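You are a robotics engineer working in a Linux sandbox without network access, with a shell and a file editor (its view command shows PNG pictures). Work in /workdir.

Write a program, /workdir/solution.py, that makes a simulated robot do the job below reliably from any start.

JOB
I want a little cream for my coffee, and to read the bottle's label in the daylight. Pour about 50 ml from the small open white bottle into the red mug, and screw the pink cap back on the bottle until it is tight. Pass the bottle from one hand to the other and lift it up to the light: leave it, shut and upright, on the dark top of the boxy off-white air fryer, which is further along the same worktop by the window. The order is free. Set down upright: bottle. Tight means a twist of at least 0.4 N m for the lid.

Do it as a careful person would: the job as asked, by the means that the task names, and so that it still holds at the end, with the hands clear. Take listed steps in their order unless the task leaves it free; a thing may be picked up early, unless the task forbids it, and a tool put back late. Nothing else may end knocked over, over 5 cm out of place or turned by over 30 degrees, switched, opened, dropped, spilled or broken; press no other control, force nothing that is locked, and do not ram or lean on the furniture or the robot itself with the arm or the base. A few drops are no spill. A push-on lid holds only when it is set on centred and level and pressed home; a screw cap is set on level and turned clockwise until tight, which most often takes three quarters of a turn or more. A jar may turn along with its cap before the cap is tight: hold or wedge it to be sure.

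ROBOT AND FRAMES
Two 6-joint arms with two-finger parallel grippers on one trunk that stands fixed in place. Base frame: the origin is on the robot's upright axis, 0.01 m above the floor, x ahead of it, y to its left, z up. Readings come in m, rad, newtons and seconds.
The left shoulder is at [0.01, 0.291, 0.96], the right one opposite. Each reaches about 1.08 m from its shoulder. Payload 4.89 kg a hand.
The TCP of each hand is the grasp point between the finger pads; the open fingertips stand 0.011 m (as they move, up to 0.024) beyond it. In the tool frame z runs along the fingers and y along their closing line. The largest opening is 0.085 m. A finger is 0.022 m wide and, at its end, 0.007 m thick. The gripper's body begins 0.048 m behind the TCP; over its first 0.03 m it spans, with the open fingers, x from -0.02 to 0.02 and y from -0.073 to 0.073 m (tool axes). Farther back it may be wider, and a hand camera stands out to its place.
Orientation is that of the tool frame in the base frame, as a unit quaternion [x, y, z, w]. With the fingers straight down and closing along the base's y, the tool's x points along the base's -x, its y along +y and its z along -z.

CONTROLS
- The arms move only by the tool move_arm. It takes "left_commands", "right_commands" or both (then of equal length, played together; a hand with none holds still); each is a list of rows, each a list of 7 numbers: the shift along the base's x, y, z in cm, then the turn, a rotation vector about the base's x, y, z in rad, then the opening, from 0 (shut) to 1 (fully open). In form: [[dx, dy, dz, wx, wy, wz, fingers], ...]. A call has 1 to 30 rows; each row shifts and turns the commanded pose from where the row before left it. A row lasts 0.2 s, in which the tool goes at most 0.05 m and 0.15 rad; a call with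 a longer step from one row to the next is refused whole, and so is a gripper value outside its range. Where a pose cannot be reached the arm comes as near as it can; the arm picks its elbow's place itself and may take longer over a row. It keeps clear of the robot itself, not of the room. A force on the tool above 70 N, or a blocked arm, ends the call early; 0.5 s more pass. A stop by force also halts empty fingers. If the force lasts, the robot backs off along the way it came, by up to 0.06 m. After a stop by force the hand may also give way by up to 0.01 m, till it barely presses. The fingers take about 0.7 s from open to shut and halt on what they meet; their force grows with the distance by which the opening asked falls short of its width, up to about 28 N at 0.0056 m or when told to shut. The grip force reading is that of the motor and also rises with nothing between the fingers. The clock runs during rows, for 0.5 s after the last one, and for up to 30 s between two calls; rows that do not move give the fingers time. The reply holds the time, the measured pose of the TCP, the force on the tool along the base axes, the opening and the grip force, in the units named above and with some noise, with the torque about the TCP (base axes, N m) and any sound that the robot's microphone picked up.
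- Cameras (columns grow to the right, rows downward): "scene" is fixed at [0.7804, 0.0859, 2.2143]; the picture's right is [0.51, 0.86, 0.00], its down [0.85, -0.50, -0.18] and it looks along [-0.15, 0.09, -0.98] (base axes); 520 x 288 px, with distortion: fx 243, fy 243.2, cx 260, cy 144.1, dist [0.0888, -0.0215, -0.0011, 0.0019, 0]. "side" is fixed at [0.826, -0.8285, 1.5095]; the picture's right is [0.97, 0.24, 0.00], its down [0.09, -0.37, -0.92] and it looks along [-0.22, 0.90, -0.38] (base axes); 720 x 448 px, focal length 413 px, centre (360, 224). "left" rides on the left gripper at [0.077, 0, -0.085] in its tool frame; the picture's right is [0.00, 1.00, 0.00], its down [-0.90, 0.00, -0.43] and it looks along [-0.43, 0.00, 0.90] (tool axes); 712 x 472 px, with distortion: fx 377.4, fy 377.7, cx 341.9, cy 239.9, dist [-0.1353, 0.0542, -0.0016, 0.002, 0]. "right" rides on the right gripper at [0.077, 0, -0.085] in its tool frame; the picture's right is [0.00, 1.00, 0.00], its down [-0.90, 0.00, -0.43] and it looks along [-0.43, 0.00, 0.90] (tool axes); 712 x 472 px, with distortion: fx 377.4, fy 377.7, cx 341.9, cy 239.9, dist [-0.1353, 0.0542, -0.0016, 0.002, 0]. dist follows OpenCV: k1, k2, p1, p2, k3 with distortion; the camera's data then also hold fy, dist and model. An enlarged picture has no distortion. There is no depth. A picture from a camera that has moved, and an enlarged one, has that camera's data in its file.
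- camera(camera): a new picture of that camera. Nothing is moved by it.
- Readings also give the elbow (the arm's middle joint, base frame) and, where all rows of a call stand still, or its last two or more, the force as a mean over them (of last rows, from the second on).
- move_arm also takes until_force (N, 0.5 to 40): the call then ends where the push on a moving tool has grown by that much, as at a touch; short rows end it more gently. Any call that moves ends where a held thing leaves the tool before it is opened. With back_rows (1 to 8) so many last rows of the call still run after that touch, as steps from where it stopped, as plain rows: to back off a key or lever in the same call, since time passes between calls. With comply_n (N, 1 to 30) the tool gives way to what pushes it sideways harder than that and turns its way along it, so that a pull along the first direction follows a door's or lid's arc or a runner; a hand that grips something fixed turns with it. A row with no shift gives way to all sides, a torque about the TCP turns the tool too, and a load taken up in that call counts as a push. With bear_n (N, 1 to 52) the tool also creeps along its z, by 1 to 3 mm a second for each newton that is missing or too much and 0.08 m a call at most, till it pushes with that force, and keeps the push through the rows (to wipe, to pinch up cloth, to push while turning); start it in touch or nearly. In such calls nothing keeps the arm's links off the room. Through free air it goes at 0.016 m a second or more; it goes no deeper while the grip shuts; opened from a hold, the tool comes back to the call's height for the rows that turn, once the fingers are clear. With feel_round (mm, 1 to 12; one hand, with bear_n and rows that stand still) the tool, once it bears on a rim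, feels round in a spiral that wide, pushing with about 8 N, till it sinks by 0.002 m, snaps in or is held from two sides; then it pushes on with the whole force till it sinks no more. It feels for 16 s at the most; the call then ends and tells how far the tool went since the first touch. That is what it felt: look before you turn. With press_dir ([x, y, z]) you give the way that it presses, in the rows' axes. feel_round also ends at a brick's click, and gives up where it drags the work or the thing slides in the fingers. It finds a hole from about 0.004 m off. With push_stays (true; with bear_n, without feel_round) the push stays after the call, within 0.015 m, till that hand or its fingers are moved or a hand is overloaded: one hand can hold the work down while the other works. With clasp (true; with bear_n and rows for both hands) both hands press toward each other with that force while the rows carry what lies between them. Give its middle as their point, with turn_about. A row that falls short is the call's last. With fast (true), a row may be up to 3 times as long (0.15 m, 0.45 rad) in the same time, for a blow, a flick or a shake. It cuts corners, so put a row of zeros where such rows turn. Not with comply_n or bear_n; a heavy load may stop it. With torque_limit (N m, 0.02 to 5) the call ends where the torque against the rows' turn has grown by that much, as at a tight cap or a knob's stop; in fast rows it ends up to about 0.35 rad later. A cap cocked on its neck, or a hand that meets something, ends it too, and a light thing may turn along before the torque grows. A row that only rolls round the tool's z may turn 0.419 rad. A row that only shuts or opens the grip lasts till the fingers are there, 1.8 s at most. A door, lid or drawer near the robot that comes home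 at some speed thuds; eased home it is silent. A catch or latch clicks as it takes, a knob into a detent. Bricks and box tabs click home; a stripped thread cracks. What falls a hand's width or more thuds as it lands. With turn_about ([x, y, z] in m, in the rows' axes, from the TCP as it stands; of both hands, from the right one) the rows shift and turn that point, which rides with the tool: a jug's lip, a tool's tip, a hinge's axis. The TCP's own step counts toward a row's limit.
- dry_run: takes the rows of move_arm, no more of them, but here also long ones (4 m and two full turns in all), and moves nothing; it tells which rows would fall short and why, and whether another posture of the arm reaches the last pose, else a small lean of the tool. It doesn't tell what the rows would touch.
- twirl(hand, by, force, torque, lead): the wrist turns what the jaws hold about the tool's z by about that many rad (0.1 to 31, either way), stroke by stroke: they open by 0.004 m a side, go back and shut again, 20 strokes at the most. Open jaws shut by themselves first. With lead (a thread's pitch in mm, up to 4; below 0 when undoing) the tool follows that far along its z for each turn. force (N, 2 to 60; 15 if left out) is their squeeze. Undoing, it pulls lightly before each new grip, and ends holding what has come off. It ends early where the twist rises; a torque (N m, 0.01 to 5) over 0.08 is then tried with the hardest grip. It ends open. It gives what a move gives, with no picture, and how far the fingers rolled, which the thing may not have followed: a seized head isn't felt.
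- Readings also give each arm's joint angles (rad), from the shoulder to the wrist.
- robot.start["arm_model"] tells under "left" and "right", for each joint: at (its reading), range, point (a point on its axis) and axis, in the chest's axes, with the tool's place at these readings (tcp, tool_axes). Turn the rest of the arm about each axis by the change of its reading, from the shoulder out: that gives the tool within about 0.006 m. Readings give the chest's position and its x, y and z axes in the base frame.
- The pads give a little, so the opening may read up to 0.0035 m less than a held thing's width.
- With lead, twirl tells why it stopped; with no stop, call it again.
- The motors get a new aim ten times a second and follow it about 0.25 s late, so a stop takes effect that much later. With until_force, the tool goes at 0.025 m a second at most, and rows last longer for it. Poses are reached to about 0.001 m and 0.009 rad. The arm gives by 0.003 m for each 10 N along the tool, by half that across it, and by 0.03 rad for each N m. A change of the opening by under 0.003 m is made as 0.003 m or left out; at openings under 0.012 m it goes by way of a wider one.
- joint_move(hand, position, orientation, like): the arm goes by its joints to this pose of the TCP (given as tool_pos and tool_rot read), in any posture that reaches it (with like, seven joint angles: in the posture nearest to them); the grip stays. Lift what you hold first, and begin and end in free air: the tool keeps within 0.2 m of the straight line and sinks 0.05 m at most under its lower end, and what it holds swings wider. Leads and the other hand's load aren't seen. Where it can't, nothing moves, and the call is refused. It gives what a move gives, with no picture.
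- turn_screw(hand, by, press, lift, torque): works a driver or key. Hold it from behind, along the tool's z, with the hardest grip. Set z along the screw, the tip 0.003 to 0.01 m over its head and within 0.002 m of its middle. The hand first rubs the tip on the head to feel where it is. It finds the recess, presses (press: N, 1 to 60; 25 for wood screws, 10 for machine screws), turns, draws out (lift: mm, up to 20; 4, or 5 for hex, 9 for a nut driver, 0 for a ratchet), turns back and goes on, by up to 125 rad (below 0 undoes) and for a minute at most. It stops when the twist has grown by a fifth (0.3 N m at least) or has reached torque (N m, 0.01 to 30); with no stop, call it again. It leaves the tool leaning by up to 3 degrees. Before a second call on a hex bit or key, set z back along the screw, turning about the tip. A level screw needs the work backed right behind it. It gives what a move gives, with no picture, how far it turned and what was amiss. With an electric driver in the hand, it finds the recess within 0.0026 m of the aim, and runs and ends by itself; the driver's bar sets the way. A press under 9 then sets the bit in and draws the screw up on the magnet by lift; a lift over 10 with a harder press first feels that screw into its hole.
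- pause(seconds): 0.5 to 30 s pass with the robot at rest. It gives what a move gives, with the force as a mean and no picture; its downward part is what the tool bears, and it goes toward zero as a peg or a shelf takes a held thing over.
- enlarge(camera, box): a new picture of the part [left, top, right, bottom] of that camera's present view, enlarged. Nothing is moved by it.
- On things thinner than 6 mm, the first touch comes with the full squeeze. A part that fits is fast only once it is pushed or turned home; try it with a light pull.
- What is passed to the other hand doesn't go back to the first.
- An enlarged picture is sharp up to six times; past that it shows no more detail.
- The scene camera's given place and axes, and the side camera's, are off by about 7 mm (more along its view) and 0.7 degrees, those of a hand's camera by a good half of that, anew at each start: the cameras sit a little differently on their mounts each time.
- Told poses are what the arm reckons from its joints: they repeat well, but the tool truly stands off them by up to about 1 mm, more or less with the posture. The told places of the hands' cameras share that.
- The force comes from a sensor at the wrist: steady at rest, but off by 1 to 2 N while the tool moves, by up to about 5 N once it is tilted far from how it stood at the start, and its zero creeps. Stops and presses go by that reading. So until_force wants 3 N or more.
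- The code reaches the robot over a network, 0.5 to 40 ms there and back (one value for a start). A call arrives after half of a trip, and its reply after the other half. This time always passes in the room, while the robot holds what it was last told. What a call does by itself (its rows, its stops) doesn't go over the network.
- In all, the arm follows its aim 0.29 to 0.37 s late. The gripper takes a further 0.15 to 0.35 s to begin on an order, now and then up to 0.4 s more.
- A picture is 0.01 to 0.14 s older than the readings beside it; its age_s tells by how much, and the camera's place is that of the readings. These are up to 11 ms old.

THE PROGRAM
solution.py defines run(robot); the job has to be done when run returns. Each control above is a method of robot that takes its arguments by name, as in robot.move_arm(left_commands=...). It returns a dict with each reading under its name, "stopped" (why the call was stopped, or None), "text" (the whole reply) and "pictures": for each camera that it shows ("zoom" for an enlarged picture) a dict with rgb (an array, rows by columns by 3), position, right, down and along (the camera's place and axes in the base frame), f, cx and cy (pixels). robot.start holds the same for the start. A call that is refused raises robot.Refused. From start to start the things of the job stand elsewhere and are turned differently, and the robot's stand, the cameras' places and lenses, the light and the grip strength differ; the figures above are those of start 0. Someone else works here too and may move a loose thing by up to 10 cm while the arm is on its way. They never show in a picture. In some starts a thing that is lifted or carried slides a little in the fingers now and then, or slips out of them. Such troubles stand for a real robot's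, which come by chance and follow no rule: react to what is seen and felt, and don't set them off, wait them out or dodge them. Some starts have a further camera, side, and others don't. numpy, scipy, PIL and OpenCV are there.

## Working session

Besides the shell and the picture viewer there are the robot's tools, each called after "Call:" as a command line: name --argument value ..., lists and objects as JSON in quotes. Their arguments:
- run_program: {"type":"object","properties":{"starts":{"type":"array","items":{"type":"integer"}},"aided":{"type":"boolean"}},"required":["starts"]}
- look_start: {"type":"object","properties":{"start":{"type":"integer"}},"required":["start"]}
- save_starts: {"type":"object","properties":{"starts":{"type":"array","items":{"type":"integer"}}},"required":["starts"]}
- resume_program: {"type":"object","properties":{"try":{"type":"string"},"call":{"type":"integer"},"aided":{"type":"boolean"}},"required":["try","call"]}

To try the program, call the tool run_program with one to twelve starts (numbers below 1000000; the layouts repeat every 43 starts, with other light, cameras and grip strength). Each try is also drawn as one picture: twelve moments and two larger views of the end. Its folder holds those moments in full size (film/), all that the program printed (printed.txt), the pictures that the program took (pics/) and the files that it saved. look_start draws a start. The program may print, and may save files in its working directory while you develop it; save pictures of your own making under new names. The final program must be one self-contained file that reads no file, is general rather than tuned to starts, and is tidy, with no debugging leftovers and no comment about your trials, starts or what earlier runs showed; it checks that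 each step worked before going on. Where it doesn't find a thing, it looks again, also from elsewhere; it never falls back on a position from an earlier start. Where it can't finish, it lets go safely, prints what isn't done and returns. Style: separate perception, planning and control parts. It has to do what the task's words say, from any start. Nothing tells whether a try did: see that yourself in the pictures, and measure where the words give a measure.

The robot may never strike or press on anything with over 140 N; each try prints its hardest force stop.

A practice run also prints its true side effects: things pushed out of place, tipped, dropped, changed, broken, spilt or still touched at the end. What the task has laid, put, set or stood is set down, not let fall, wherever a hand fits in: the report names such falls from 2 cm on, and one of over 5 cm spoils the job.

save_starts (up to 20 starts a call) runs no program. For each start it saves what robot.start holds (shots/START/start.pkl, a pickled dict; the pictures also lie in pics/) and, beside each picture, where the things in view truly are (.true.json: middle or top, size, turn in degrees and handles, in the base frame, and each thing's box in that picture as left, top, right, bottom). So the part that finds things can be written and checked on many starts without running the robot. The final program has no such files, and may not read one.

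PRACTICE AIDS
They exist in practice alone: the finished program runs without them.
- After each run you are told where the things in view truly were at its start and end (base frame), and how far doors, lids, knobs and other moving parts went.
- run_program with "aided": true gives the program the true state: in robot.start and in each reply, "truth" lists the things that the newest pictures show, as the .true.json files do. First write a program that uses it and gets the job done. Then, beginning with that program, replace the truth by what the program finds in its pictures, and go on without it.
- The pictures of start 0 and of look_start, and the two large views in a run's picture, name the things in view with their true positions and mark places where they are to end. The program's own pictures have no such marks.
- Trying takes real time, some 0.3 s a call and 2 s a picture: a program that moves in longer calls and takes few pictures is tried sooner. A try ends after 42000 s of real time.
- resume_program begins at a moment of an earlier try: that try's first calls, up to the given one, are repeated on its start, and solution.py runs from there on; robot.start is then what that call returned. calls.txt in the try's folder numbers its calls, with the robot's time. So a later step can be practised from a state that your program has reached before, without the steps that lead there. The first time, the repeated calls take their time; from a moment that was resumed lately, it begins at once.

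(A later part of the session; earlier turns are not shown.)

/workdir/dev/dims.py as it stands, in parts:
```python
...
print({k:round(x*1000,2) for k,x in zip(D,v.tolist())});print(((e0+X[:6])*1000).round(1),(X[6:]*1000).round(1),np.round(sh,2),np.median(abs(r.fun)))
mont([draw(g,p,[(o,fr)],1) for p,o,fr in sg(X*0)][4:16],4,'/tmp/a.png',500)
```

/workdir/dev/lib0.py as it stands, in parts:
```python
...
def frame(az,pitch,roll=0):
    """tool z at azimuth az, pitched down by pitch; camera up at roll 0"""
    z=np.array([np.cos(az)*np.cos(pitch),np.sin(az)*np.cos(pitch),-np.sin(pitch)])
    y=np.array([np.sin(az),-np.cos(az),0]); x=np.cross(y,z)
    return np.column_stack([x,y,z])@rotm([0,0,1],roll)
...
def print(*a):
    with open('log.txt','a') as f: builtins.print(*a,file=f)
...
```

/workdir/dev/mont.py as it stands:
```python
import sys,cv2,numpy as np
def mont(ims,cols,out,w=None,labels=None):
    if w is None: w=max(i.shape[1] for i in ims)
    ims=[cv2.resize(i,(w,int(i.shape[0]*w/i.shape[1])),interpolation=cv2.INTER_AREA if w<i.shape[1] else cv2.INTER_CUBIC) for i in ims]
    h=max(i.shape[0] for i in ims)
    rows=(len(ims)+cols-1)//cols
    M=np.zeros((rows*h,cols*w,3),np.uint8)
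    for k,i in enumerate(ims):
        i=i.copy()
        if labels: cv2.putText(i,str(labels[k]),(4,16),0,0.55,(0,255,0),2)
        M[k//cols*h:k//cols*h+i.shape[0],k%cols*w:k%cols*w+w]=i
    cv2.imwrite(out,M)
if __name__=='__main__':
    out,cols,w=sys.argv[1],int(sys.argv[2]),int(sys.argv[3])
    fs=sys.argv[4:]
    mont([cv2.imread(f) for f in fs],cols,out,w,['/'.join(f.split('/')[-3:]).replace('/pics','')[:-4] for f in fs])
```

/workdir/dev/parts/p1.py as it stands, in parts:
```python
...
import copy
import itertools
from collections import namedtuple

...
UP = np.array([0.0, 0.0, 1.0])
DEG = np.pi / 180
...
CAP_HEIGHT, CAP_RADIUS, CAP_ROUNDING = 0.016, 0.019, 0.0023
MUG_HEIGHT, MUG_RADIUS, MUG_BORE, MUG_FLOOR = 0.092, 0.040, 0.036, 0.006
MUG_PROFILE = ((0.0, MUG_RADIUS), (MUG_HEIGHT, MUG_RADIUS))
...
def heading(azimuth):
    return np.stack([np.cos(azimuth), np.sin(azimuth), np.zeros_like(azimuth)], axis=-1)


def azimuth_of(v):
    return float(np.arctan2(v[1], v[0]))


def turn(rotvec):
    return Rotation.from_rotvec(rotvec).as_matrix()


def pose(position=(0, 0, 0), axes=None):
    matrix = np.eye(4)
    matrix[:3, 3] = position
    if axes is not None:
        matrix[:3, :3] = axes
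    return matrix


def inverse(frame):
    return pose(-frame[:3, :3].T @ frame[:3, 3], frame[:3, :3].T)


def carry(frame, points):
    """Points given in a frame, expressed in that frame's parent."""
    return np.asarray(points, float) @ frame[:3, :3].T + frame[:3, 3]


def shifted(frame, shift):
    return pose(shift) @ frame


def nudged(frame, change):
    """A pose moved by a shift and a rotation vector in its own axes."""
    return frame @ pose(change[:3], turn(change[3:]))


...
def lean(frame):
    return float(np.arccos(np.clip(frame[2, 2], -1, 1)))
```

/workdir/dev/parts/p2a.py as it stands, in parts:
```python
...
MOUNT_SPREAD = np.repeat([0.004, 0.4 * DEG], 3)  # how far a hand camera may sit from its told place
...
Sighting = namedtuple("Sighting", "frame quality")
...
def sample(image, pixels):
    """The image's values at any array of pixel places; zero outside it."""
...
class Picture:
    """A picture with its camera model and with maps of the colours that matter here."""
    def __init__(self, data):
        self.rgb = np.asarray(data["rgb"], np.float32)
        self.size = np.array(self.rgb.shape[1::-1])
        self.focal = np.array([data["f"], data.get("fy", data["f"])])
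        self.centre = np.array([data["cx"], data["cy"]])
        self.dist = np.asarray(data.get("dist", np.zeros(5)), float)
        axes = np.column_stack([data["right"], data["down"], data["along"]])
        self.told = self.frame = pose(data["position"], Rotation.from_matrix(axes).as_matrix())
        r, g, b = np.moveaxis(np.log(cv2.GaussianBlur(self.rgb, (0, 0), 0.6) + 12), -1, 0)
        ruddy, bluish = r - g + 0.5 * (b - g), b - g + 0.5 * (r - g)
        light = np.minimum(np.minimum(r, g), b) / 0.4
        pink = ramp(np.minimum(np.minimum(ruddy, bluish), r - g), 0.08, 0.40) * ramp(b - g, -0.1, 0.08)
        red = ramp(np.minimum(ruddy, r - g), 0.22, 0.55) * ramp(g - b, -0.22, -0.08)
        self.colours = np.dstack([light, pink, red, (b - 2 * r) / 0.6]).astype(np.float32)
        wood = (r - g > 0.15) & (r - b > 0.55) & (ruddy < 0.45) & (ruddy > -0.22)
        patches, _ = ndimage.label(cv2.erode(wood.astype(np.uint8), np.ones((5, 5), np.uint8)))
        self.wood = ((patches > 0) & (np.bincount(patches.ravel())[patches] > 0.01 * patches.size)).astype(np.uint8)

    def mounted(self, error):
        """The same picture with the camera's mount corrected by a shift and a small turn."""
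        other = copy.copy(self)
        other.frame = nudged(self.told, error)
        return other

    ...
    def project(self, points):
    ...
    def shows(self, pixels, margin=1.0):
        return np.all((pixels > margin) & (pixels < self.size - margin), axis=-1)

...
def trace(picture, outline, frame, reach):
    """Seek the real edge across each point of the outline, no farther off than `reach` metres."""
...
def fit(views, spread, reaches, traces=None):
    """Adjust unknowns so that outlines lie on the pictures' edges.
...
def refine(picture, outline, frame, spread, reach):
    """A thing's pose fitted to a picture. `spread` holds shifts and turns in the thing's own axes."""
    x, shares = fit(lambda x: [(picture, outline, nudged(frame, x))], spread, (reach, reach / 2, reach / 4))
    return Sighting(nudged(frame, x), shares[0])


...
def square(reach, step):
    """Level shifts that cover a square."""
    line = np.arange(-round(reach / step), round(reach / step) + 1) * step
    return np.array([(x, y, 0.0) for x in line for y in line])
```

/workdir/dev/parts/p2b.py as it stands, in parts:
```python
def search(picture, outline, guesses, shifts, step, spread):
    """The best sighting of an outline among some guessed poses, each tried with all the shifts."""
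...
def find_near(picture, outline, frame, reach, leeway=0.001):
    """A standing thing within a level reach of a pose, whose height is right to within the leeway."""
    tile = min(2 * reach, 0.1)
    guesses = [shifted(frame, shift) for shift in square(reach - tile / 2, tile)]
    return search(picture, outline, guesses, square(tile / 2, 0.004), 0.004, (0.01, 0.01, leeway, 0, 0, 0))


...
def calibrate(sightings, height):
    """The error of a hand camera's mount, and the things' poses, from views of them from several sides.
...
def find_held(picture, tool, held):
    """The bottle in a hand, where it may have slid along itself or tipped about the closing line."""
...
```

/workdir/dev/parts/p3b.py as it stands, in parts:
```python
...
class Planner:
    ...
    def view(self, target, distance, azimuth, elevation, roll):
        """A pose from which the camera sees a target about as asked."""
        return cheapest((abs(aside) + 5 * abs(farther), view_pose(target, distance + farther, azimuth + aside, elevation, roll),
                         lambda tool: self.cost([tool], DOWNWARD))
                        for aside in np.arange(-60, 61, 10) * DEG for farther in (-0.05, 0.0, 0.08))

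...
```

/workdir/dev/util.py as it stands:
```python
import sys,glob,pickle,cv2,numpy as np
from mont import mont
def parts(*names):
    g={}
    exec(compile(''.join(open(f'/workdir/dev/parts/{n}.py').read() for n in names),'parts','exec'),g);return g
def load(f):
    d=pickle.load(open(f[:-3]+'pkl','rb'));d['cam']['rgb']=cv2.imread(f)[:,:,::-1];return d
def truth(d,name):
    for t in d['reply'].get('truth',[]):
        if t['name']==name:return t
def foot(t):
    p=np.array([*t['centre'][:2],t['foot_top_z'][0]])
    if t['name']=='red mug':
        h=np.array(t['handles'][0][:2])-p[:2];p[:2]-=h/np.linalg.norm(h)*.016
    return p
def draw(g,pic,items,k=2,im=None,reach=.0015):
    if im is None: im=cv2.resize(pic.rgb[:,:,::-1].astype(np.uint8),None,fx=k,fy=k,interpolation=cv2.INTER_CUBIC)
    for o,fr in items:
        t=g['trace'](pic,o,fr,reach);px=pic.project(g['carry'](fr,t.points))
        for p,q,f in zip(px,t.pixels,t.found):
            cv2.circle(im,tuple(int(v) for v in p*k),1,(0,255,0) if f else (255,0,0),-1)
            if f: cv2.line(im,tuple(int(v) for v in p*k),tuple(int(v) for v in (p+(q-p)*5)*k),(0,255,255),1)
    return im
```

Call:
run_program --starts '[431,433,449,463]' --aided true

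```text
start 431: the program ran to its end; ended at 102 s after 111 calls; force stops 0; side effects: cream bottle tipped; cream bottle is still touched; picture: runs/014_start431/film.png
truly, at the start (base frame, m): cream bottle middle [0.876, -0.047, 0.989], turned -167.0 degrees; red mug middle [0.771, -0.229, 0.956], turned 89.0 degrees; air fryer middle [0.871, 0.449, 1.06], turned -84.0 degrees
truly, at the end (base frame, m): cream bottle middle [0.718, -0.168, 1.087], turned -171.0 degrees; red mug middle [0.771, -0.229, 0.956], turned 89.0 degrees; air fryer middle [0.871, 0.449, 1.06], turned -84.0 degrees; lid middle [0.798, 0.029, 0.918], turned 6.0 degrees; air fryer timer dial middle [0.73, 0.376, 1.146], turned to 0.0 degrees (shut 0.0, open 270.0); sugar bowl middle [0.745, 0.154, 0.935], turned 6.0 degrees; air fryer temperature dial middle [0.719, 0.492, 1.146], turned to 0.0 degrees (shut 0.0, open 270.0); sugar spoon middle [0.838, 0.175, 0.914], turned 5.0 degrees; can crusher ram middle [1.124, -0.119, 1.118], slid to 0.0 (shut 0.0, open 0.1)
truly, parts that move: air fryer timer dial turns from 0 (shut) to 270 (open) degrees: 0 at the start, 0 to 0 on the way, 0 at the end; air fryer temperature dial turns from 0 (shut) to 270 (open) degrees: 0 at the start, 0 to 0 on the way, 0 at the end; can crusher ram slides from 0 (shut) to 100 (open) mm: 0 at the start, 0 to 0 on the way, 0 at the end; can crusher lever turns from 0 (shut) to 125 (open) degrees: 0 at the start, 0 to 0 on the way, 0 at the end

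start 433: the program ran to its end; ended at 102 s after 103 calls; force stops 0; side effects: cream bottle tipped; cream bottle is still touched; picture: runs/014_start433/film.png
truly, at the start (base frame, m): cream bottle middle [0.848, -0.143, 0.978], turned 126.0 degrees; red mug middle [0.792, -0.285, 0.945], turned 30.0 degrees; air fryer middle [0.857, 0.291, 1.049], turned -84.0 degrees; air fryer timer dial middle [0.717, 0.217, 1.135], turned to 0.0 degrees (shut 0.0, open 270.0)
truly, at the end (base frame, m): cream bottle middle [0.78, -0.345, 1.077], turned 178.0 degrees; red mug middle [0.792, -0.285, 0.945], turned 30.0 degrees; air fryer middle [0.857, 0.291, 1.049], turned -84.0 degrees; lid middle [0.775, -0.136, 0.907], turned -4.0 degrees; can crusher ram middle [1.072, -0.337, 1.107], slid to 0.0 (shut 0.0, open 0.1); air fryer temperature dial middle [0.704, 0.332, 1.135], turned to 0.0 degrees (shut 0.0, open 270.0); air fryer timer dial middle [0.717, 0.217, 1.135], turned to 0.0 degrees (shut 0.0, open 270.0); sugar bowl middle [0.744, -0.003, 0.924], turned -4.0 degrees; sugar spoon middle [0.84, 0.001, 0.903], turned -4.0 degrees; measuring jug middle [0.966, -0.005, 0.964], turned -164.0 degrees; can crusher lever middle [1.134, -0.386, 1.315], turned to 0.0 degrees (shut 0.0, open 125.0); empty can middle [1.105, -0.083, 0.956], turned -64.0 degrees
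truly, parts that move: air fryer timer dial turns from 0 (shut) to 270 (open) degrees: 0 at the start, 0 to 0 on the way, 0 at the end; air fryer temperature dial turns from 0 (shut) to 270 (open) degrees: 0 at the start, 0 to 0 on the way, 0 at the end; can crusher ram slides from 0 (shut) to 100 (open) mm: 0 at the start, 0 to 0 on the way, 0 at the end; air fryer basket slides from 0 (shut) to 195 (open) mm: 0 at the start, 0 to 0 on the way, 0 at the end; can crusher lever turns from 0 (shut) to 125 (open) degrees: 0 at the start, 0 to 0 on the way, 0 at the end

start 449: the program ran to its end; ended at 104 s after 105 calls; force stops 0; side effects: cream bottle tipped; cream bottle is still touched; picture: runs/014_start449/film.png
truly, at the start (base frame, m): cream bottle middle [0.74, -0.281, 0.986], turned 80.0 degrees; red mug middle [0.628, -0.326, 0.953], turned -32.0 degrees; air fryer middle [0.856, 0.223, 1.057], turned -97.0 degrees; air fryer timer dial middle [0.703, 0.183, 1.143], turned to 0.0 degrees (shut 0.0, open 270.0)
truly, at the end (base frame, m): cream bottle middle [0.604, -0.245, 1.085], turned 133.0 degrees; red mug middle [0.627, -0.327, 0.953], turned -31.0 degrees; air fryer middle [0.856, 0.223, 1.057], turned -97.0 degrees; lid middle [0.693, -0.17, 0.915], turned -7.0 degrees; sugar bowl middle [0.669, -0.036, 0.932], turned -7.0 degrees; sugar spoon middle [0.764, -0.037, 0.911], turned -7.0 degrees; air fryer temperature dial middle [0.717, 0.299, 1.143], turned to 0.0 degrees (shut 0.0, open 270.0); air fryer timer dial middle [0.703, 0.183, 1.143], turned to 0.0 degrees (shut 0.0, open 270.0); measuring jug middle [0.89, -0.05, 0.972], turned -167.0 degrees; can crusher ram middle [0.979, -0.386, 1.115],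 slid to 0.0 (shut 0.0, open 0.1)
truly, parts that move: air fryer timer dial turns from 0 (shut) to 270 (open) degrees: 0 at the start, 0 to 0 on the way, 0 at the end; air fryer temperature dial turns from 0 (shut) to 270 (open) degrees: 0 at the start, 0 to 0 on the way, 0 at the end; can crusher ram slides from 0 (shut) to 100 (open) mm: 0 at the start, 0 to 0 on the way, 0 at the end; can crusher lever turns from 0 (shut) to 125 (open) degrees: 0 at the start, 0 to 0 on the way, 0 at the end

start 463: the program ran to its end; ended at 103 s after 105 calls; force stops 0; side effects: cream bottle tipped; cream bottle is still touched; picture: runs/014_start463/film.png
truly, at the start (base frame, m): cream bottle middle [0.848, -0.055, 0.987], turned 47.0 degrees; red mug middle [0.897, -0.202, 0.955], turned -160.0 degrees; air fryer middle [0.83, 0.414, 1.059], turned -85.0 degrees
truly, at the end (base frame, m): cream bottle middle [0.867, -0.15, 1.087], turned 28.0 degrees; red mug middle [0.897, -0.202, 0.955], turned -160.0 degrees; air fryer middle [0.83, 0.414, 1.059], turned -85.0 degrees; can crusher ram middle [1.08, -0.154, 1.117], slid to 0.0 (shut 0.0, open 0.1); lid middle [0.755, -0.005, 0.917], turned 5.0 degrees; air fryer timer dial middle [0.689, 0.343, 1.145], turned to 0.0 degrees (shut 0.0, open 270.0); measuring jug middle [0.922, 0.155, 0.974], turned -155.0 degrees; air fryer temperature dial middle [0.678, 0.458, 1.145], turned to 0.0 degrees (shut 0.0, open 270.0); empty can middle [1.071, 0.101, 0.966], turned -55.0 degrees; sugar spoon middle [0.796, 0.141, 0.913], turned 5.0 degrees; sugar bowl middle [0.702, 0.121, 0.934], turned 5.0 degrees; empty can middle [1.153, 0.033, 0.966], turned -25.0 degrees; can crusher lever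 middle [1.15, -0.193, 1.325], turned to 0.0 degrees (shut 0.0, open 125.0); empty can middle [1.139, 0.183, 0.966], turned -85.0 degrees; air fryer basket middle [0.744, 0.406, 0.995], slid to 0.0 (shut 0.0, open 0.195)
truly, parts that move: air fryer timer dial turns from 0 (shut) to 270 (open) degrees: 0 at the start, 0 to 0 on the way, 0 at the end; air fryer temperature dial turns from 0 (shut) to 270 (open) degrees: 0 at the start, 0 to 0 on the way, 0 at the end; air fryer basket slides from 0 (shut) to 195 (open) mm: 0 at the start, 0 to 0 on the way, 0 at the end; can crusher ram slides from 0 (shut) to 100 (open) mm: 0 at the start, 0 to 0 on the way, 0 at the end; can crusher lever turns from 0 (shut) to 125 (open) degrees: 0 at the start, 0 to 0 on the way, 0 at the end
```

```bash
cd /workdir; grep -v "   F " runs/014_start431/log.txt | cut -c1-150 | head -40; for n in 431 433 449 463; do grep POUR runs/014_start$n/log.txt | cut -d' ' -f1,3-5 | tr '\n' ' '; echo; done; ls runs/014_start431/*Z.png
```

```text
[1|2.0] >> locate_fryer
[3|3.4]    T cream bottle [0.876, -0.047, 0.989] 0
[3|3.4]    T red mug [0.771, -0.229, 0.956] 0
[3|3.4] find_fryer -> q=0.89 [865.5, 449.4, 918.6] z[0.0, 0.0, 1.0]
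[4|5.7] >> survey
[6|7.3] >> survey_closely
[8|10.8]    T lid [0.798, 0.029, 0.918] 0
[12|17.3] calibrate -> ([-0.0028, 0.0009, 0.0044, 0.0015, 0.0187, 0.0013], ([877.6, -46.3, 909.2] z[0.0, 0.0, 1.0], [799.8, 29.2, 909.2] z[0.0, 0.0, 1
[12|17.3] survey_closely -> True
[12|17.3] >> pick_bottle
[15|30.0] >> close_in
[16|30.0] find_near bottle -> q=0.95 [876.6, -42.9, 910.1] z[0.0, 0.0, 1.0]
[18|31.2] find_near bottle -> q=0.96 [876.5, -43.0, 910.3] z[0.0, 0.0, 1.0]
[20|32.9] find_near bottle -> q=0.95 [876.3, -42.8, 910.1] z[0.0, 0.0, 1.0]
[20|32.9] close_in -> True
[20|32.9] >> lift_off
[23|36.1]    T cream bottle [0.876, -0.044, 1.004] 0
[23|36.1] find_held -> q=0.88 [878.4, -41.1, 925.4] z[-0.006, 0.006, 1.0]
[25|38.2]    T cream bottle [0.875, -0.044, 1.109] 0
[25|38.2] find_held -> q=0.97 [876.3, -41.0, 1030.1] z[0.001, 0.004, 1.0]
[25|38.2] lift_off -> True
[25|38.2] pour -59.592097935317845 -4.5920979353178435
[27|42.2]    T cream bottle [0.717, -0.167, 1.087] 55
[27|42.2] find_held -> q=0.93 [686.2, -108.0, 1042.3] z[0.414, -0.706, 0.574]
[27|42.2] find_near mug -> q=0.89 [757.2, -224.9, 909.6] z[0.0, 0.0, 1.0]
[29|43.7]    T cream bottle [0.716, -0.165, 1.028] 62
[29|43.7] find_held -> q=0.95 [682.7, -101.6, 991.1] z[0.446, -0.762, 0.47]
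[29|43.7] find_near mug -> q=0.50 [757.0, -224.9, 909.6] z[0.0, 0.0, 1.0]
[31|45.7]    T cream bottle [0.716, -0.163, 1.027] 66
[33|45.7] find_held -> q=0.93 [681.0, -97.5, 995.8] z[0.461, -0.787, 0.41]
[35|47.9] POUR 66 0.5 0.0 -2.7
[37|49.7]    T cream bottle [0.715, -0.164, 1.026] 68
[39|51.7] POUR 68 -0.5 0.0 -2.51
[41|53.5]    T cream bottle [0.715, -0.163, 1.026] 70
[43|55.5] POUR 70 1.0 0.0 -2.46
[45|57.3]    T cream bottle [0.715, -0.163, 1.025] 72
[47|59.4] POUR 72 -3.4 0.0 -2.65
[49|61.1]    T cream bottle [0.714, -0.161, 1.026] 74
[51|61.1] find_held -> q=0.95 [678.1, -92.4, 1004.4] z[0.483, -0.831, 0.276]
[53|63.4] POUR 74 3.1 7.1 -2.51
[35|47.9] 66 0.5 0.0 [39|51.7] 68 -0.5 0.0 [43|55.5] 70 1.0 0.0 [47|59.4] 72 -3.4 0.0 [53|63.4] 74 3.1 7.1 [57|65.6] 74 -2.3 2.0 [63|69.6] 76 -2.8 -2.1 [67|73.4] 78 -0.5 -2.1 [73|77.4] 80 5.0 9.0 [77|79.6] 80 0.9 11.0 [83|83.6] 82 3.7 20.8 [87|85.8] 82 3.2 27.8 [91|88.1] 82 2.2 32.9 [97|92.1] 84 3.2 43.9 [101|94.3] 84 3.7 52.0 
[35|49.8] 66 -1.4 0.0 [39|53.8] 68 -0.5 0.0 [43|57.7] 70 -0.5 0.0 [47|61.6] 72 -1.5 0.0 [53|65.7] 74 -0.5 0.0 [57|69.6] 76 0.0 0.0 [61|73.5] 78 2.0 4.0 [67|77.7] 80 1.3 10.9 [73|81.7] 82 5.0 24.4 [77|84.0] 82 1.8 28.4 [83|88.1] 84 3.7 39.8 [87|90.3] 84 2.3 44.9 [93|94.4] 86 5.0 60.4 
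[35|48.9] 66 0.9 0.0 [39|52.8] 68 0.0 0.0 [43|56.7] 70 -0.5 0.0 [47|60.6] 72 -0.5 0.0 [53|64.7] 74 -0.4 0.0 [57|68.6] 76 -1.4 0.0 [61|72.5] 78 -0.5 0.0 [65|76.4] 80 4.3 9.1 [69|78.6] 80 0.9 11.1 [75|82.8] 82 3.1 19.9 [79|85.0] 82 0.5 20.9 [85|89.2] 84 4.4 31.9 [89|91.5] 84 2.2 37.0 [95|95.5] 86 6.4 55.0 
[35|50.6] 66 -0.5 0.0 [39|54.6] 68 0.5 0.0 [43|58.9] 70 -0.5 0.0 [47|62.9] 72 -0.5 0.0 [53|67.1] 74 1.3 3.0 [59|71.3] 76 -0.9 3.6 [65|75.6] 78 1.3 4.8 [71|79.8] 80 2.6 13.4 [75|82.1] 80 1.8 17.4 [81|86.3] 82 5.0 32.1 [85|88.6] 82 3.1 39.1 [89|90.9] 82 -0.4 38.1 [95|95.2] 84 4.8 48.4 
runs/014_start431/x033_rightZ.png
runs/014_start431/x051_rightZ.png
runs/014_start431/x055_rightZ.png
runs/014_start431/x061_rightZ.png
runs/014_start431/x071_rightZ.png
runs/014_start431/x075_rightZ.png
runs/014_start431/x081_rightZ.png
runs/014_start431/x085_rightZ.png
runs/014_start431/x089_rightZ.png
runs/014_start431/x095_rightZ.png
runs/014_start431/x099_rightZ.png
runs/014_start431/x104_rightZ.png
runs/014_start431/x107_rightZ.png
runs/014_start431/x111_rightZ.png
```

```bash
cd /workdir && R=runs/014_start431; python3 dev/mont.py /tmp/b.png 4 500 $R/x027_right.png $R/x029_right.png $R/x084_right.png $R/x110_right.png $R/x0{61,71,75,85,95,99}_rightZ.png $R/x1{07,11}_rightZ.png
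```

```text
(no output)
```

View /tmp/b.png

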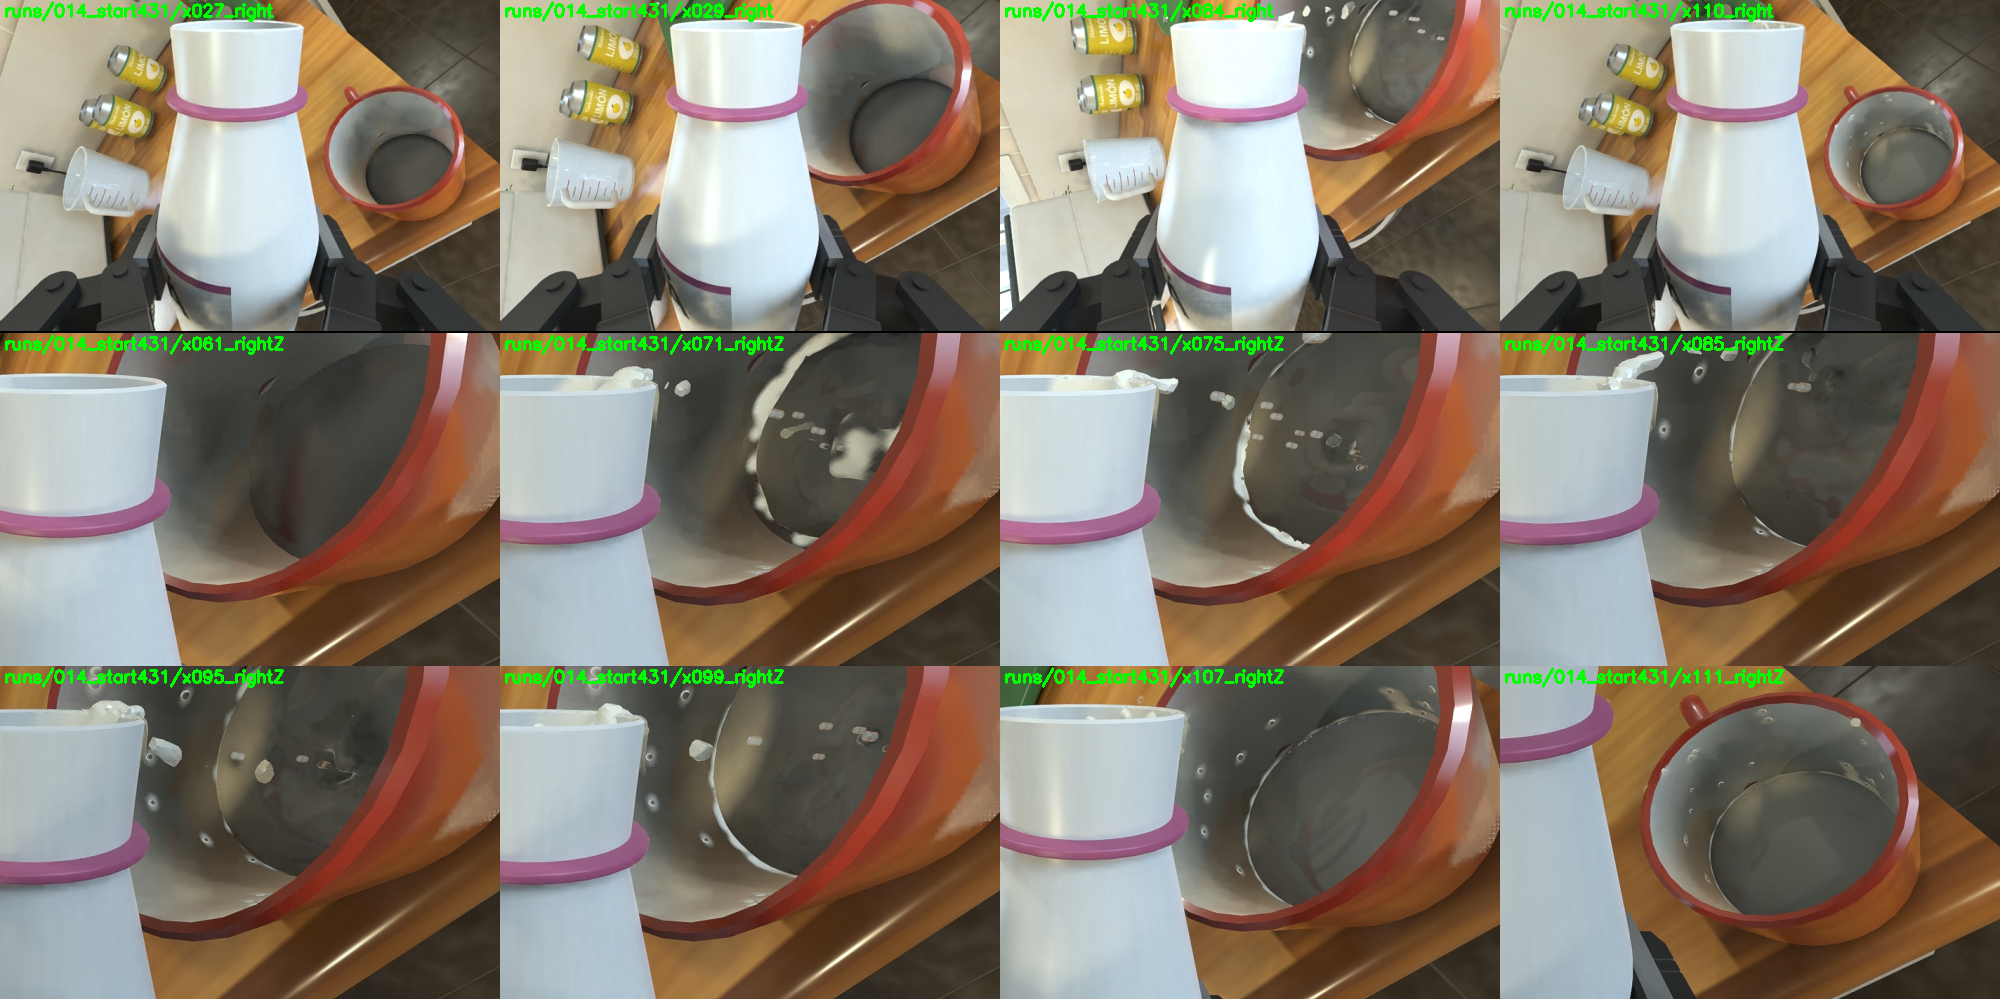

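```bash
cd /workdir && cat > dev/t_cal.py <<'E'
from util import *
g=parts('p1','p2a','p2b');globals().update({k:v for k,v in g.items() if not k.startswith('__')})
O={'cream bottle':bottle_outline,'red mug':mug_outline,'lid':cap_outline}
for run in sorted(glob.glob(sys.argv[1])):
    D=[load(f) for f in sorted(glob.glob(run+'/x*right.png'))[:9]];P=[Picture(d['cam']) for d in D]
    T={n:foot(truth(d,n)) for d in D[:4] for n in O if truth(d,n)}
    S=[[(p,o,s) for n,o in O.items() for s in [find_near(p,o,pose(T[n]),.02,.005)] if s.quality>.5] for p in P[:7]]
    for use in ((1,2,3),(0,1,2,3),(0,1,2,3,4),(0,1,2,3,4,5,6)):
        e,F=calibrate(sum((S[k] for k in use),[]),.9)
        d=D[8];s=find_held(P[8].mounted(e),d['tool'],d['held']);H=inverse(d['tool'])@s.frame
        c=find_near(P[6].mounted(e),bottle_outline,pose(T['cream bottle']),.01)
        print(run[-3:],len(use),(e*1000).round(1),[((F[o][:3,3]-T[n])*1000).round(1) for n,o in O.items() if F][:1],'close',((c.frame[:3,3]-T['cream bottle'])*1000).round(1),'hand y',(carry(H,UP*.078)*1000).round(1)[1],(carry(H,UP*.15)*1000).round(1)[1])
E
python3 dev/t_cal.py 'runs/014_*'
cat > /tmp/t.py <<'E'
import sys;sys.path.insert(0,'dev')
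from util import *
g=parts('p1','p2a','p2b');globals().update({k:v for k,v in g.items() if not k.startswith('__')})
rows=[]
for run in sorted(glob.glob('runs/014_*')):
    ims=[];fs=sorted(glob.glob(run+'/x*right.png'))[9:]
    for f in fs[:3]+fs[-12:]:
        d=load(f);p=Picture(d['cam']).mounted(d['error']);s=refine(p,mug_outline,d['room']['mug'],(.005,.005,.003,0,0,0),.005)
        a=azimuth_of(s.frame[:3,3]-p.eye)+np.linspace(-60,60,61)*DEG;h=np.arange(.03,-.004,-.00025)
        im=sample(p.rgb,p.project(s.frame[:3,3]+MUG_BORE*heading(a)+h[:,None,None]*UP))
        im=cv2.resize(np.clip(im*1.6,0,255)[:,:,::-1].astype(np.uint8),None,fx=2,fy=2);im[::40,:6]=255
        cv2.putText(im,f"{f[-13:-10]} {s.quality:.2f}",(8,12),0,.4,(0,255,0));ims.append(im)
    rows.append(np.hstack(ims))
cv2.imwrite('/tmp/a.png',np.vstack(rows))
E
python3 /tmp/t.py
```

```text
431 3 [-2.8  1.   4.4  1.6 18.7  1.4] [array([ 1.6,  0.7, -0.8])] close [0.3 4.2 0.1] hand y -1.7 -2.1
431 4 [-1.3  1.5  4.7  3.4 14.2  0.6] [array([ 2. ,  0.8, -1.1])] close [ 0.6  3.1 -0.4] hand y -0.6 -1.0
431 5 [ 1.3  1.8  3.5  3.   9.4 -6.4] [array([-0.3,  1.1,  0.5])] close [-0.   0.7 -0.1] hand y 0.4 0.5
431 7 [ 0.8  1.3  3.4  1.8 10.4 -7. ] [array([0.1, 1.3, 0.4])] close [-0.   1.2  0.3] hand y -0.3 -0.1
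433 3 [ 1.9 -2.3  2.   2.7 -3.3 -5.7] [array([-0.4,  0.7,  0. ])] close [-0.8  0.6  0.2] hand y -0.6 -0.3
433 4 [ 2.8 -2.6  2.2  1.8 -5.8 -4.1] [array([-0.3,  0.5,  0. ])] close [-0.8 -0.2  0.3] hand y -0.1 0.4
433 5 [ 2.1 -2.6  2.5  2.  -4.4 -2.9] [array([-0.3,  0.4, -0.1])] close [-0.3  0.2  0.1] hand y -0.6 -0.2
433 7 [ 1.9 -2.3  2.5  2.6 -3.7 -3.9] [array([-0.3,  0.5, -0.1])] close [-0.4  0.4 -0.1] hand y -0.7 -0.4
449 3 [ 1.8 -1.2  8.9 -2.3 -0.4  8.5] [array([-0. ,  0. , -1.5])] close [-0.5 -1.  -0.9] hand y -0.0 0.2
449 4 [ 1.9 -2.   8.5 -5.1  0.   4.5] [array([-0.4,  0.4, -0.8])] close [-0.4 -1.1 -0.2] hand y 0.2 0.2
449 5 [ 2.2 -0.9  7.2 -3.7 -0.8 10. ] [array([-1.5,  0.2,  0.3])] close [-1.6  0.  -0.1] hand y 0.3 0.6
449 7 [ 2.  -1.2  6.9 -4.4 -0.3 10.3] [array([-1.5,  0.2,  0.3])] close [-1.6  0.2  0.2] hand y 0.1 0.4
463 3 [ 3.6  1.2  7.7 -5.7 -7.9 -6.8] [array([-0.5,  0.5,  0.6])] close [-0.1 -0.6  0.4] hand y 0.5 0.8
463 4 [ 4.   0.9  7.9 -6.5 -9.3 -5.6] [array([-0.4,  0.4,  0.6])] close [ 0.2 -0.9  0.5] hand y 0.8 1.2
463 5 [ 2.8  1.1  8.4 -5.6 -6.6 -2.4] [array([0.3, 0.2, 0.1])] close [0.2 0.1 0.2] hand y -0.3 0.2
463 7 [ 2.7  1.2  8.5 -5.5 -6.4 -2.8] [array([0.3, 0.2, 0.1])] close [0.3 0.2 0.1] hand y -0.4 0.1
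```

View /tmp/a.png

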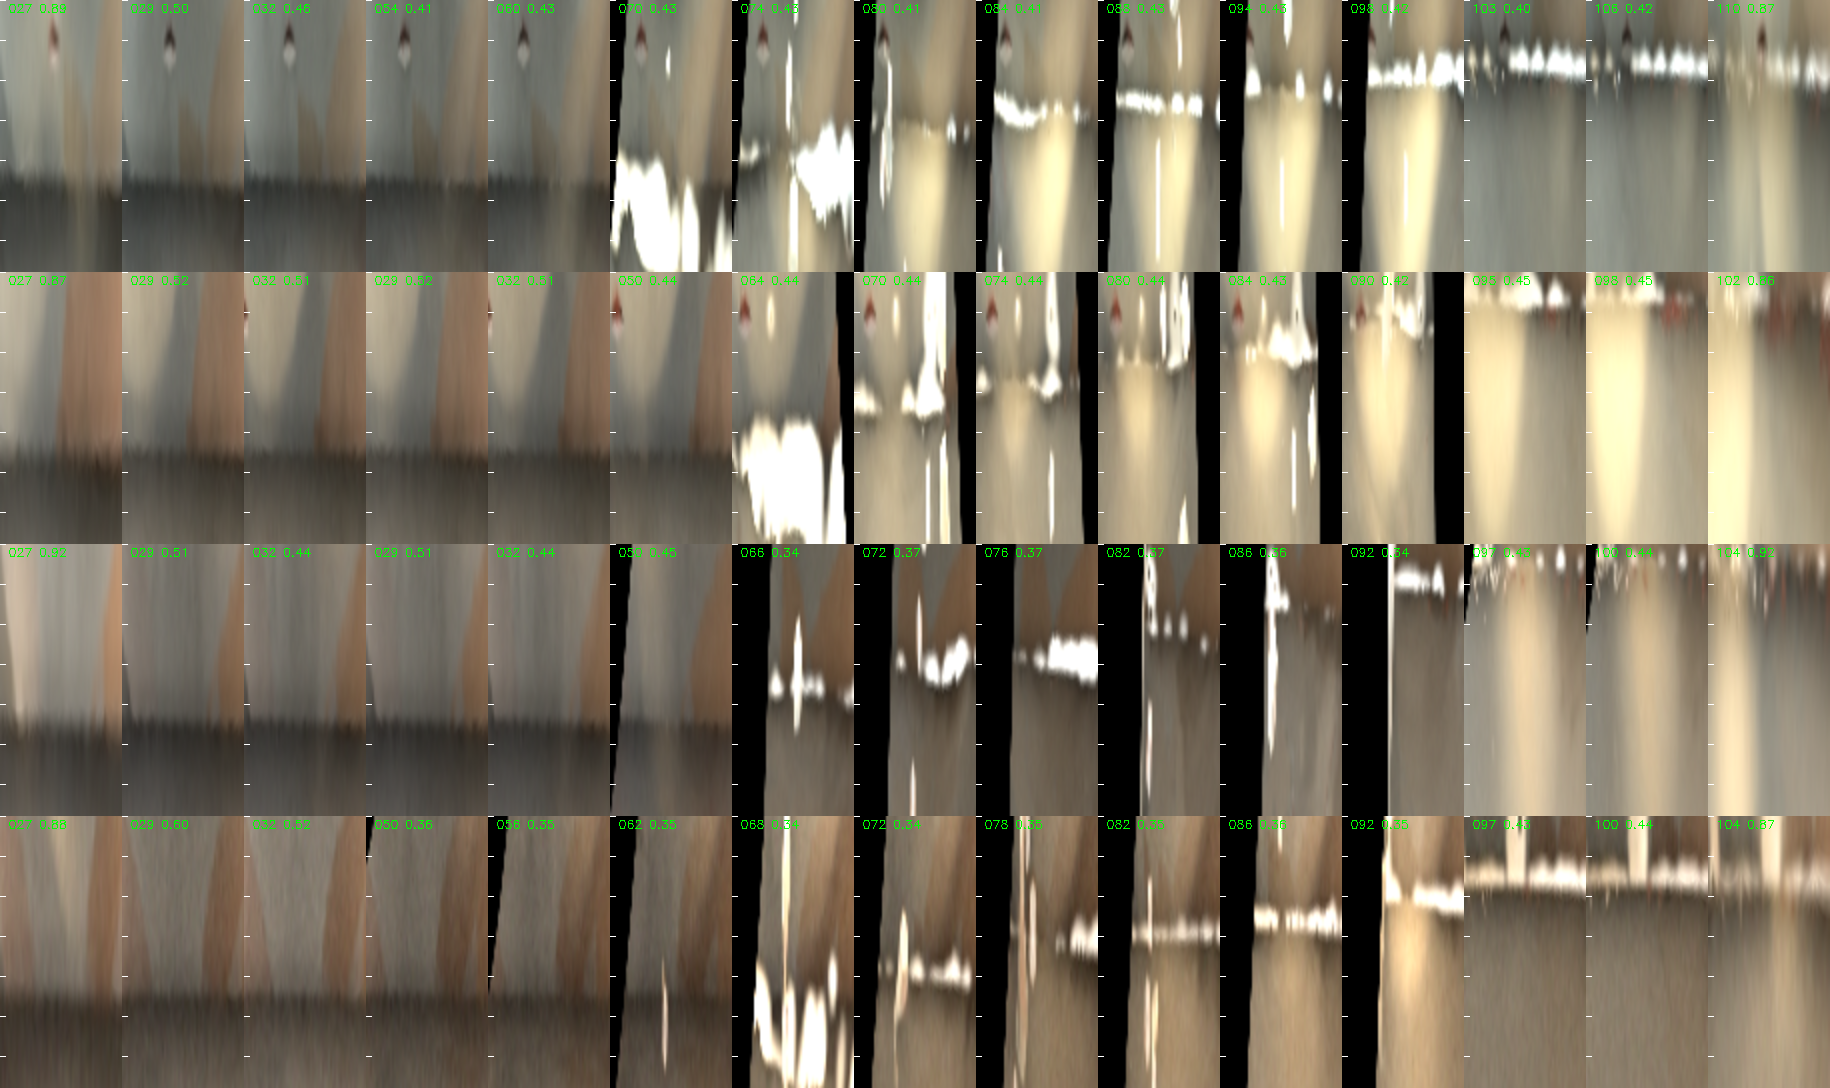

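```bash
cd /workdir
python3 - <<'E'
s=open('dev/parts/p1.py').read()
s=s.replace("0.092, 0.040, 0.036, 0.006","0.092, 0.040, 0.036, 0.008")
s=s.replace("import itertools\n","")
open('dev/parts/p1.py','w').write(s)
s=open('dev/parts/p2b.py').read()
s+='''def align_camera(picture, outline, seen, known):
    """The mount error that accounts for seeing a thing at one pose while it is known to be at another."""
    return fit(lambda x: [(picture.mounted(x), outline, known)], MOUNT_SPREAD, (0.002, 0.0012),
               [trace(picture, outline, seen, 0.0015)])[0]


def find_cap_and_neck(shots, held, bottle):
    """The cap's pose in the fingers and the bottle's pose under it, from (picture, tool) pairs.

    As the hand is rolled between the shots, an error of the camera's mount cancels out.
    """
    picture, tool = shots[0]
    guesses = [tool @ pose(axes=turn((0, tip, 0))) @ held for tip in (-0.12, 0.0, 0.12)]
    cap = search(picture, cap_outline, guesses, square(0.008, 0.001) @ tool[:3, [0, 2, 1]].T, 0.001,
                 np.repeat([0.002, 0.05], 3))
    neck = search(picture, bottle_outline, [shifted(bottle, drop * UP) for drop in (0.0, -0.006, -0.012)],
                  square(0.015, 0.0015), 0.0015, np.repeat([0.003, 0.02], 3))
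    if cap.frame is None or neck.frame is None:
        return cap, neck

    def poses(x):
        return nudged(inverse(tool) @ cap.frame, x[6:12]), nudged(neck.frame, x[12:])

    def views(x):
        in_hand, under = poses(x)
        mounted = [(nudged_view(picture, x[:6]), tool) for picture, tool in shots]
        return ([(picture, cap_outline, tool @ in_hand) for picture, tool in mounted]
                + [(picture, bottle_outline, under) for picture, _ in mounted])

    spread = np.concatenate([MOUNT_SPREAD / 4, np.repeat([0.002, 0.05, 0.003, 0.02], 3)])
    x, shares = fit(views, spread, (0.003, 0.0015, 0.0007))
    return [Sighting(frame, np.mean(part)) for frame, part in zip(poses(x), np.reshape(shares, (2, -1)))]


def gauge_cream(picture, mug):
    """The millilitres in the mug, from the line along its far wall; None if no line stands out.

    Both the corner of the empty floor and the meniscus are darker below than above.
    """
    heights = np.arange(MUG_FLOOR - 0.004, MUG_FLOOR + 0.03, 0.0002)
    aside = np.linspace(-50, 50, 101) * DEG
    foot = mug[:3, 3] + MUG_BORE * heading(azimuth_of(mug[:3, 3] - picture.eye) + aside)
    pixels = picture.project(foot + heights[:, None, None] * UP)
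    shown = picture.shows(pixels, 2).all(axis=0)
    if shown.sum() < 25:
        return None
    wall = np.log(sample(picture.rgb, pixels[:, shown]).mean(axis=2) + 12)
    rise = ndimage.gaussian_filter(wall, (2, 1.5), order=(1, 0))
    line = np.tanh((rise - ndimage.median_filter(rise, (25, 1))) / 0.03).mean(axis=1)
    if line.max() < 0.15:
        return None
    return max(0.0, 1e6 * np.pi * MUG_BORE ** 2 * (heights[line.argmax()] - MUG_FLOOR))


'''.replace("nudged_view(picture, x[:6])","picture.mounted(picture.error + x[:6])")
open('dev/parts/p2b.py','w').write(s)
s=open('dev/parts/p2a.py').read()
s=s.replace("        other.frame = nudged(self.told, error)","        other.error, other.frame = error, nudged(self.told, error)")
s=s.replace("        r, g, b = np.moveaxis","        self.error = np.zeros(6)\n        r, g, b = np.moveaxis")
open('dev/parts/p2a.py','w').write(s)
E
cat > dev/t_gauge.py <<'E'
from util import *
import time
src=''.join(open(f'/workdir/dev/parts/{n}.py').read() for n in('p1','p2a','p2b')).replace("    if line.max() < ","    globals()['LINE']=line\n    if line.max() < ");exec(src)
for run in sorted(glob.glob(sys.argv[1])):
    out=[]
    for f in sorted(glob.glob(run+'/x*right.png')):
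        d=load(f)
        if d['held'] is None or lean(d['tool']@d['held'])<.8:continue
        t0=time.process_time();p=Picture(d['cam']).mounted(d['error']);s=refine(p,mug_outline,d['room']['mug'],(.005,.005,.001,0,0,0),.005);v=gauge_cream(p,s.frame);t1=time.process_time()
        L=LINE.copy();k=L.argmax();L[max(0,k-12):k+12]=0
        out.append(f"{lean(d['tool']@d['held'])/DEG:.0f}:{-1 if v is None else v:.0f}({LINE.max():.2f}/{L.max():.2f})")
    find_held(p,d['tool'],d['held']) if d['held'] is not None else 0
    print(run[-3:],*out,f'{t1-t0:.2f} {time.process_time()-t1:.2f}')
E
python3 dev/t_gauge.py 'runs/014_*'
```

```text
431 55:0(0.46/0.08) 62:0(0.69/0.11) 66:0(0.73/0.17) 74:0(0.68/0.17) 74:0(0.67/0.16) 76:0(0.50/0.12) 80:0(0.25/0.17) 80:0(0.26/0.21) 82:17(0.18/0.10) 82:29(0.74/0.11) 82:33(0.85/0.13) 84:39(0.41/0.10) 84:47(0.98/0.09) 70:55(0.69/0.23) 70:54(0.77/0.21) 55:48(0.35/0.11) 0.02 0.13
433 54:0(0.32/0.01) 62:0(0.60/0.17) 66:0(0.58/0.17) 74:0(0.46/0.19) 80:-1(0.13/0.10) 82:18(0.73/0.16) 82:29(0.56/0.15) 84:40(0.35/0.17) 84:45(0.64/0.17) 86:58(0.32/0.23) 72:72(0.76/0.06) 72:73(0.66/0.02) 55:72(0.30/0.03) 0.02 0.12
449 55:0(0.36/0.01) 62:0(0.74/0.16) 66:0(0.73/0.18) 74:0(0.61/0.12) 80:13(0.78/0.20) 82:22(0.70/0.10) 82:27(0.79/0.10) 84:44(0.50/0.21) 84:54(0.43/0.08) 86:66(0.85/0.08) 72:78(0.30/0.09) 72:77(0.33/0.07) 55:79(0.18/0.04) 0.02 0.13
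463 55:0(0.36/0.02) 62:0(0.62/0.18) 66:0(0.62/0.17) 74:0(0.59/0.17) 76:0(0.50/0.16) 78:0(0.47/0.20) 80:0(0.21/0.05) 80:7(0.81/0.23) 82:21(0.42/0.09) 82:25(0.98/0.09) 82:31(0.92/0.15) 84:44(0.79/0.09) 70:53(1.00/0.12) 70:54(0.99/0.11) 55:51(0.55/0.05) 0.02 0.12
```

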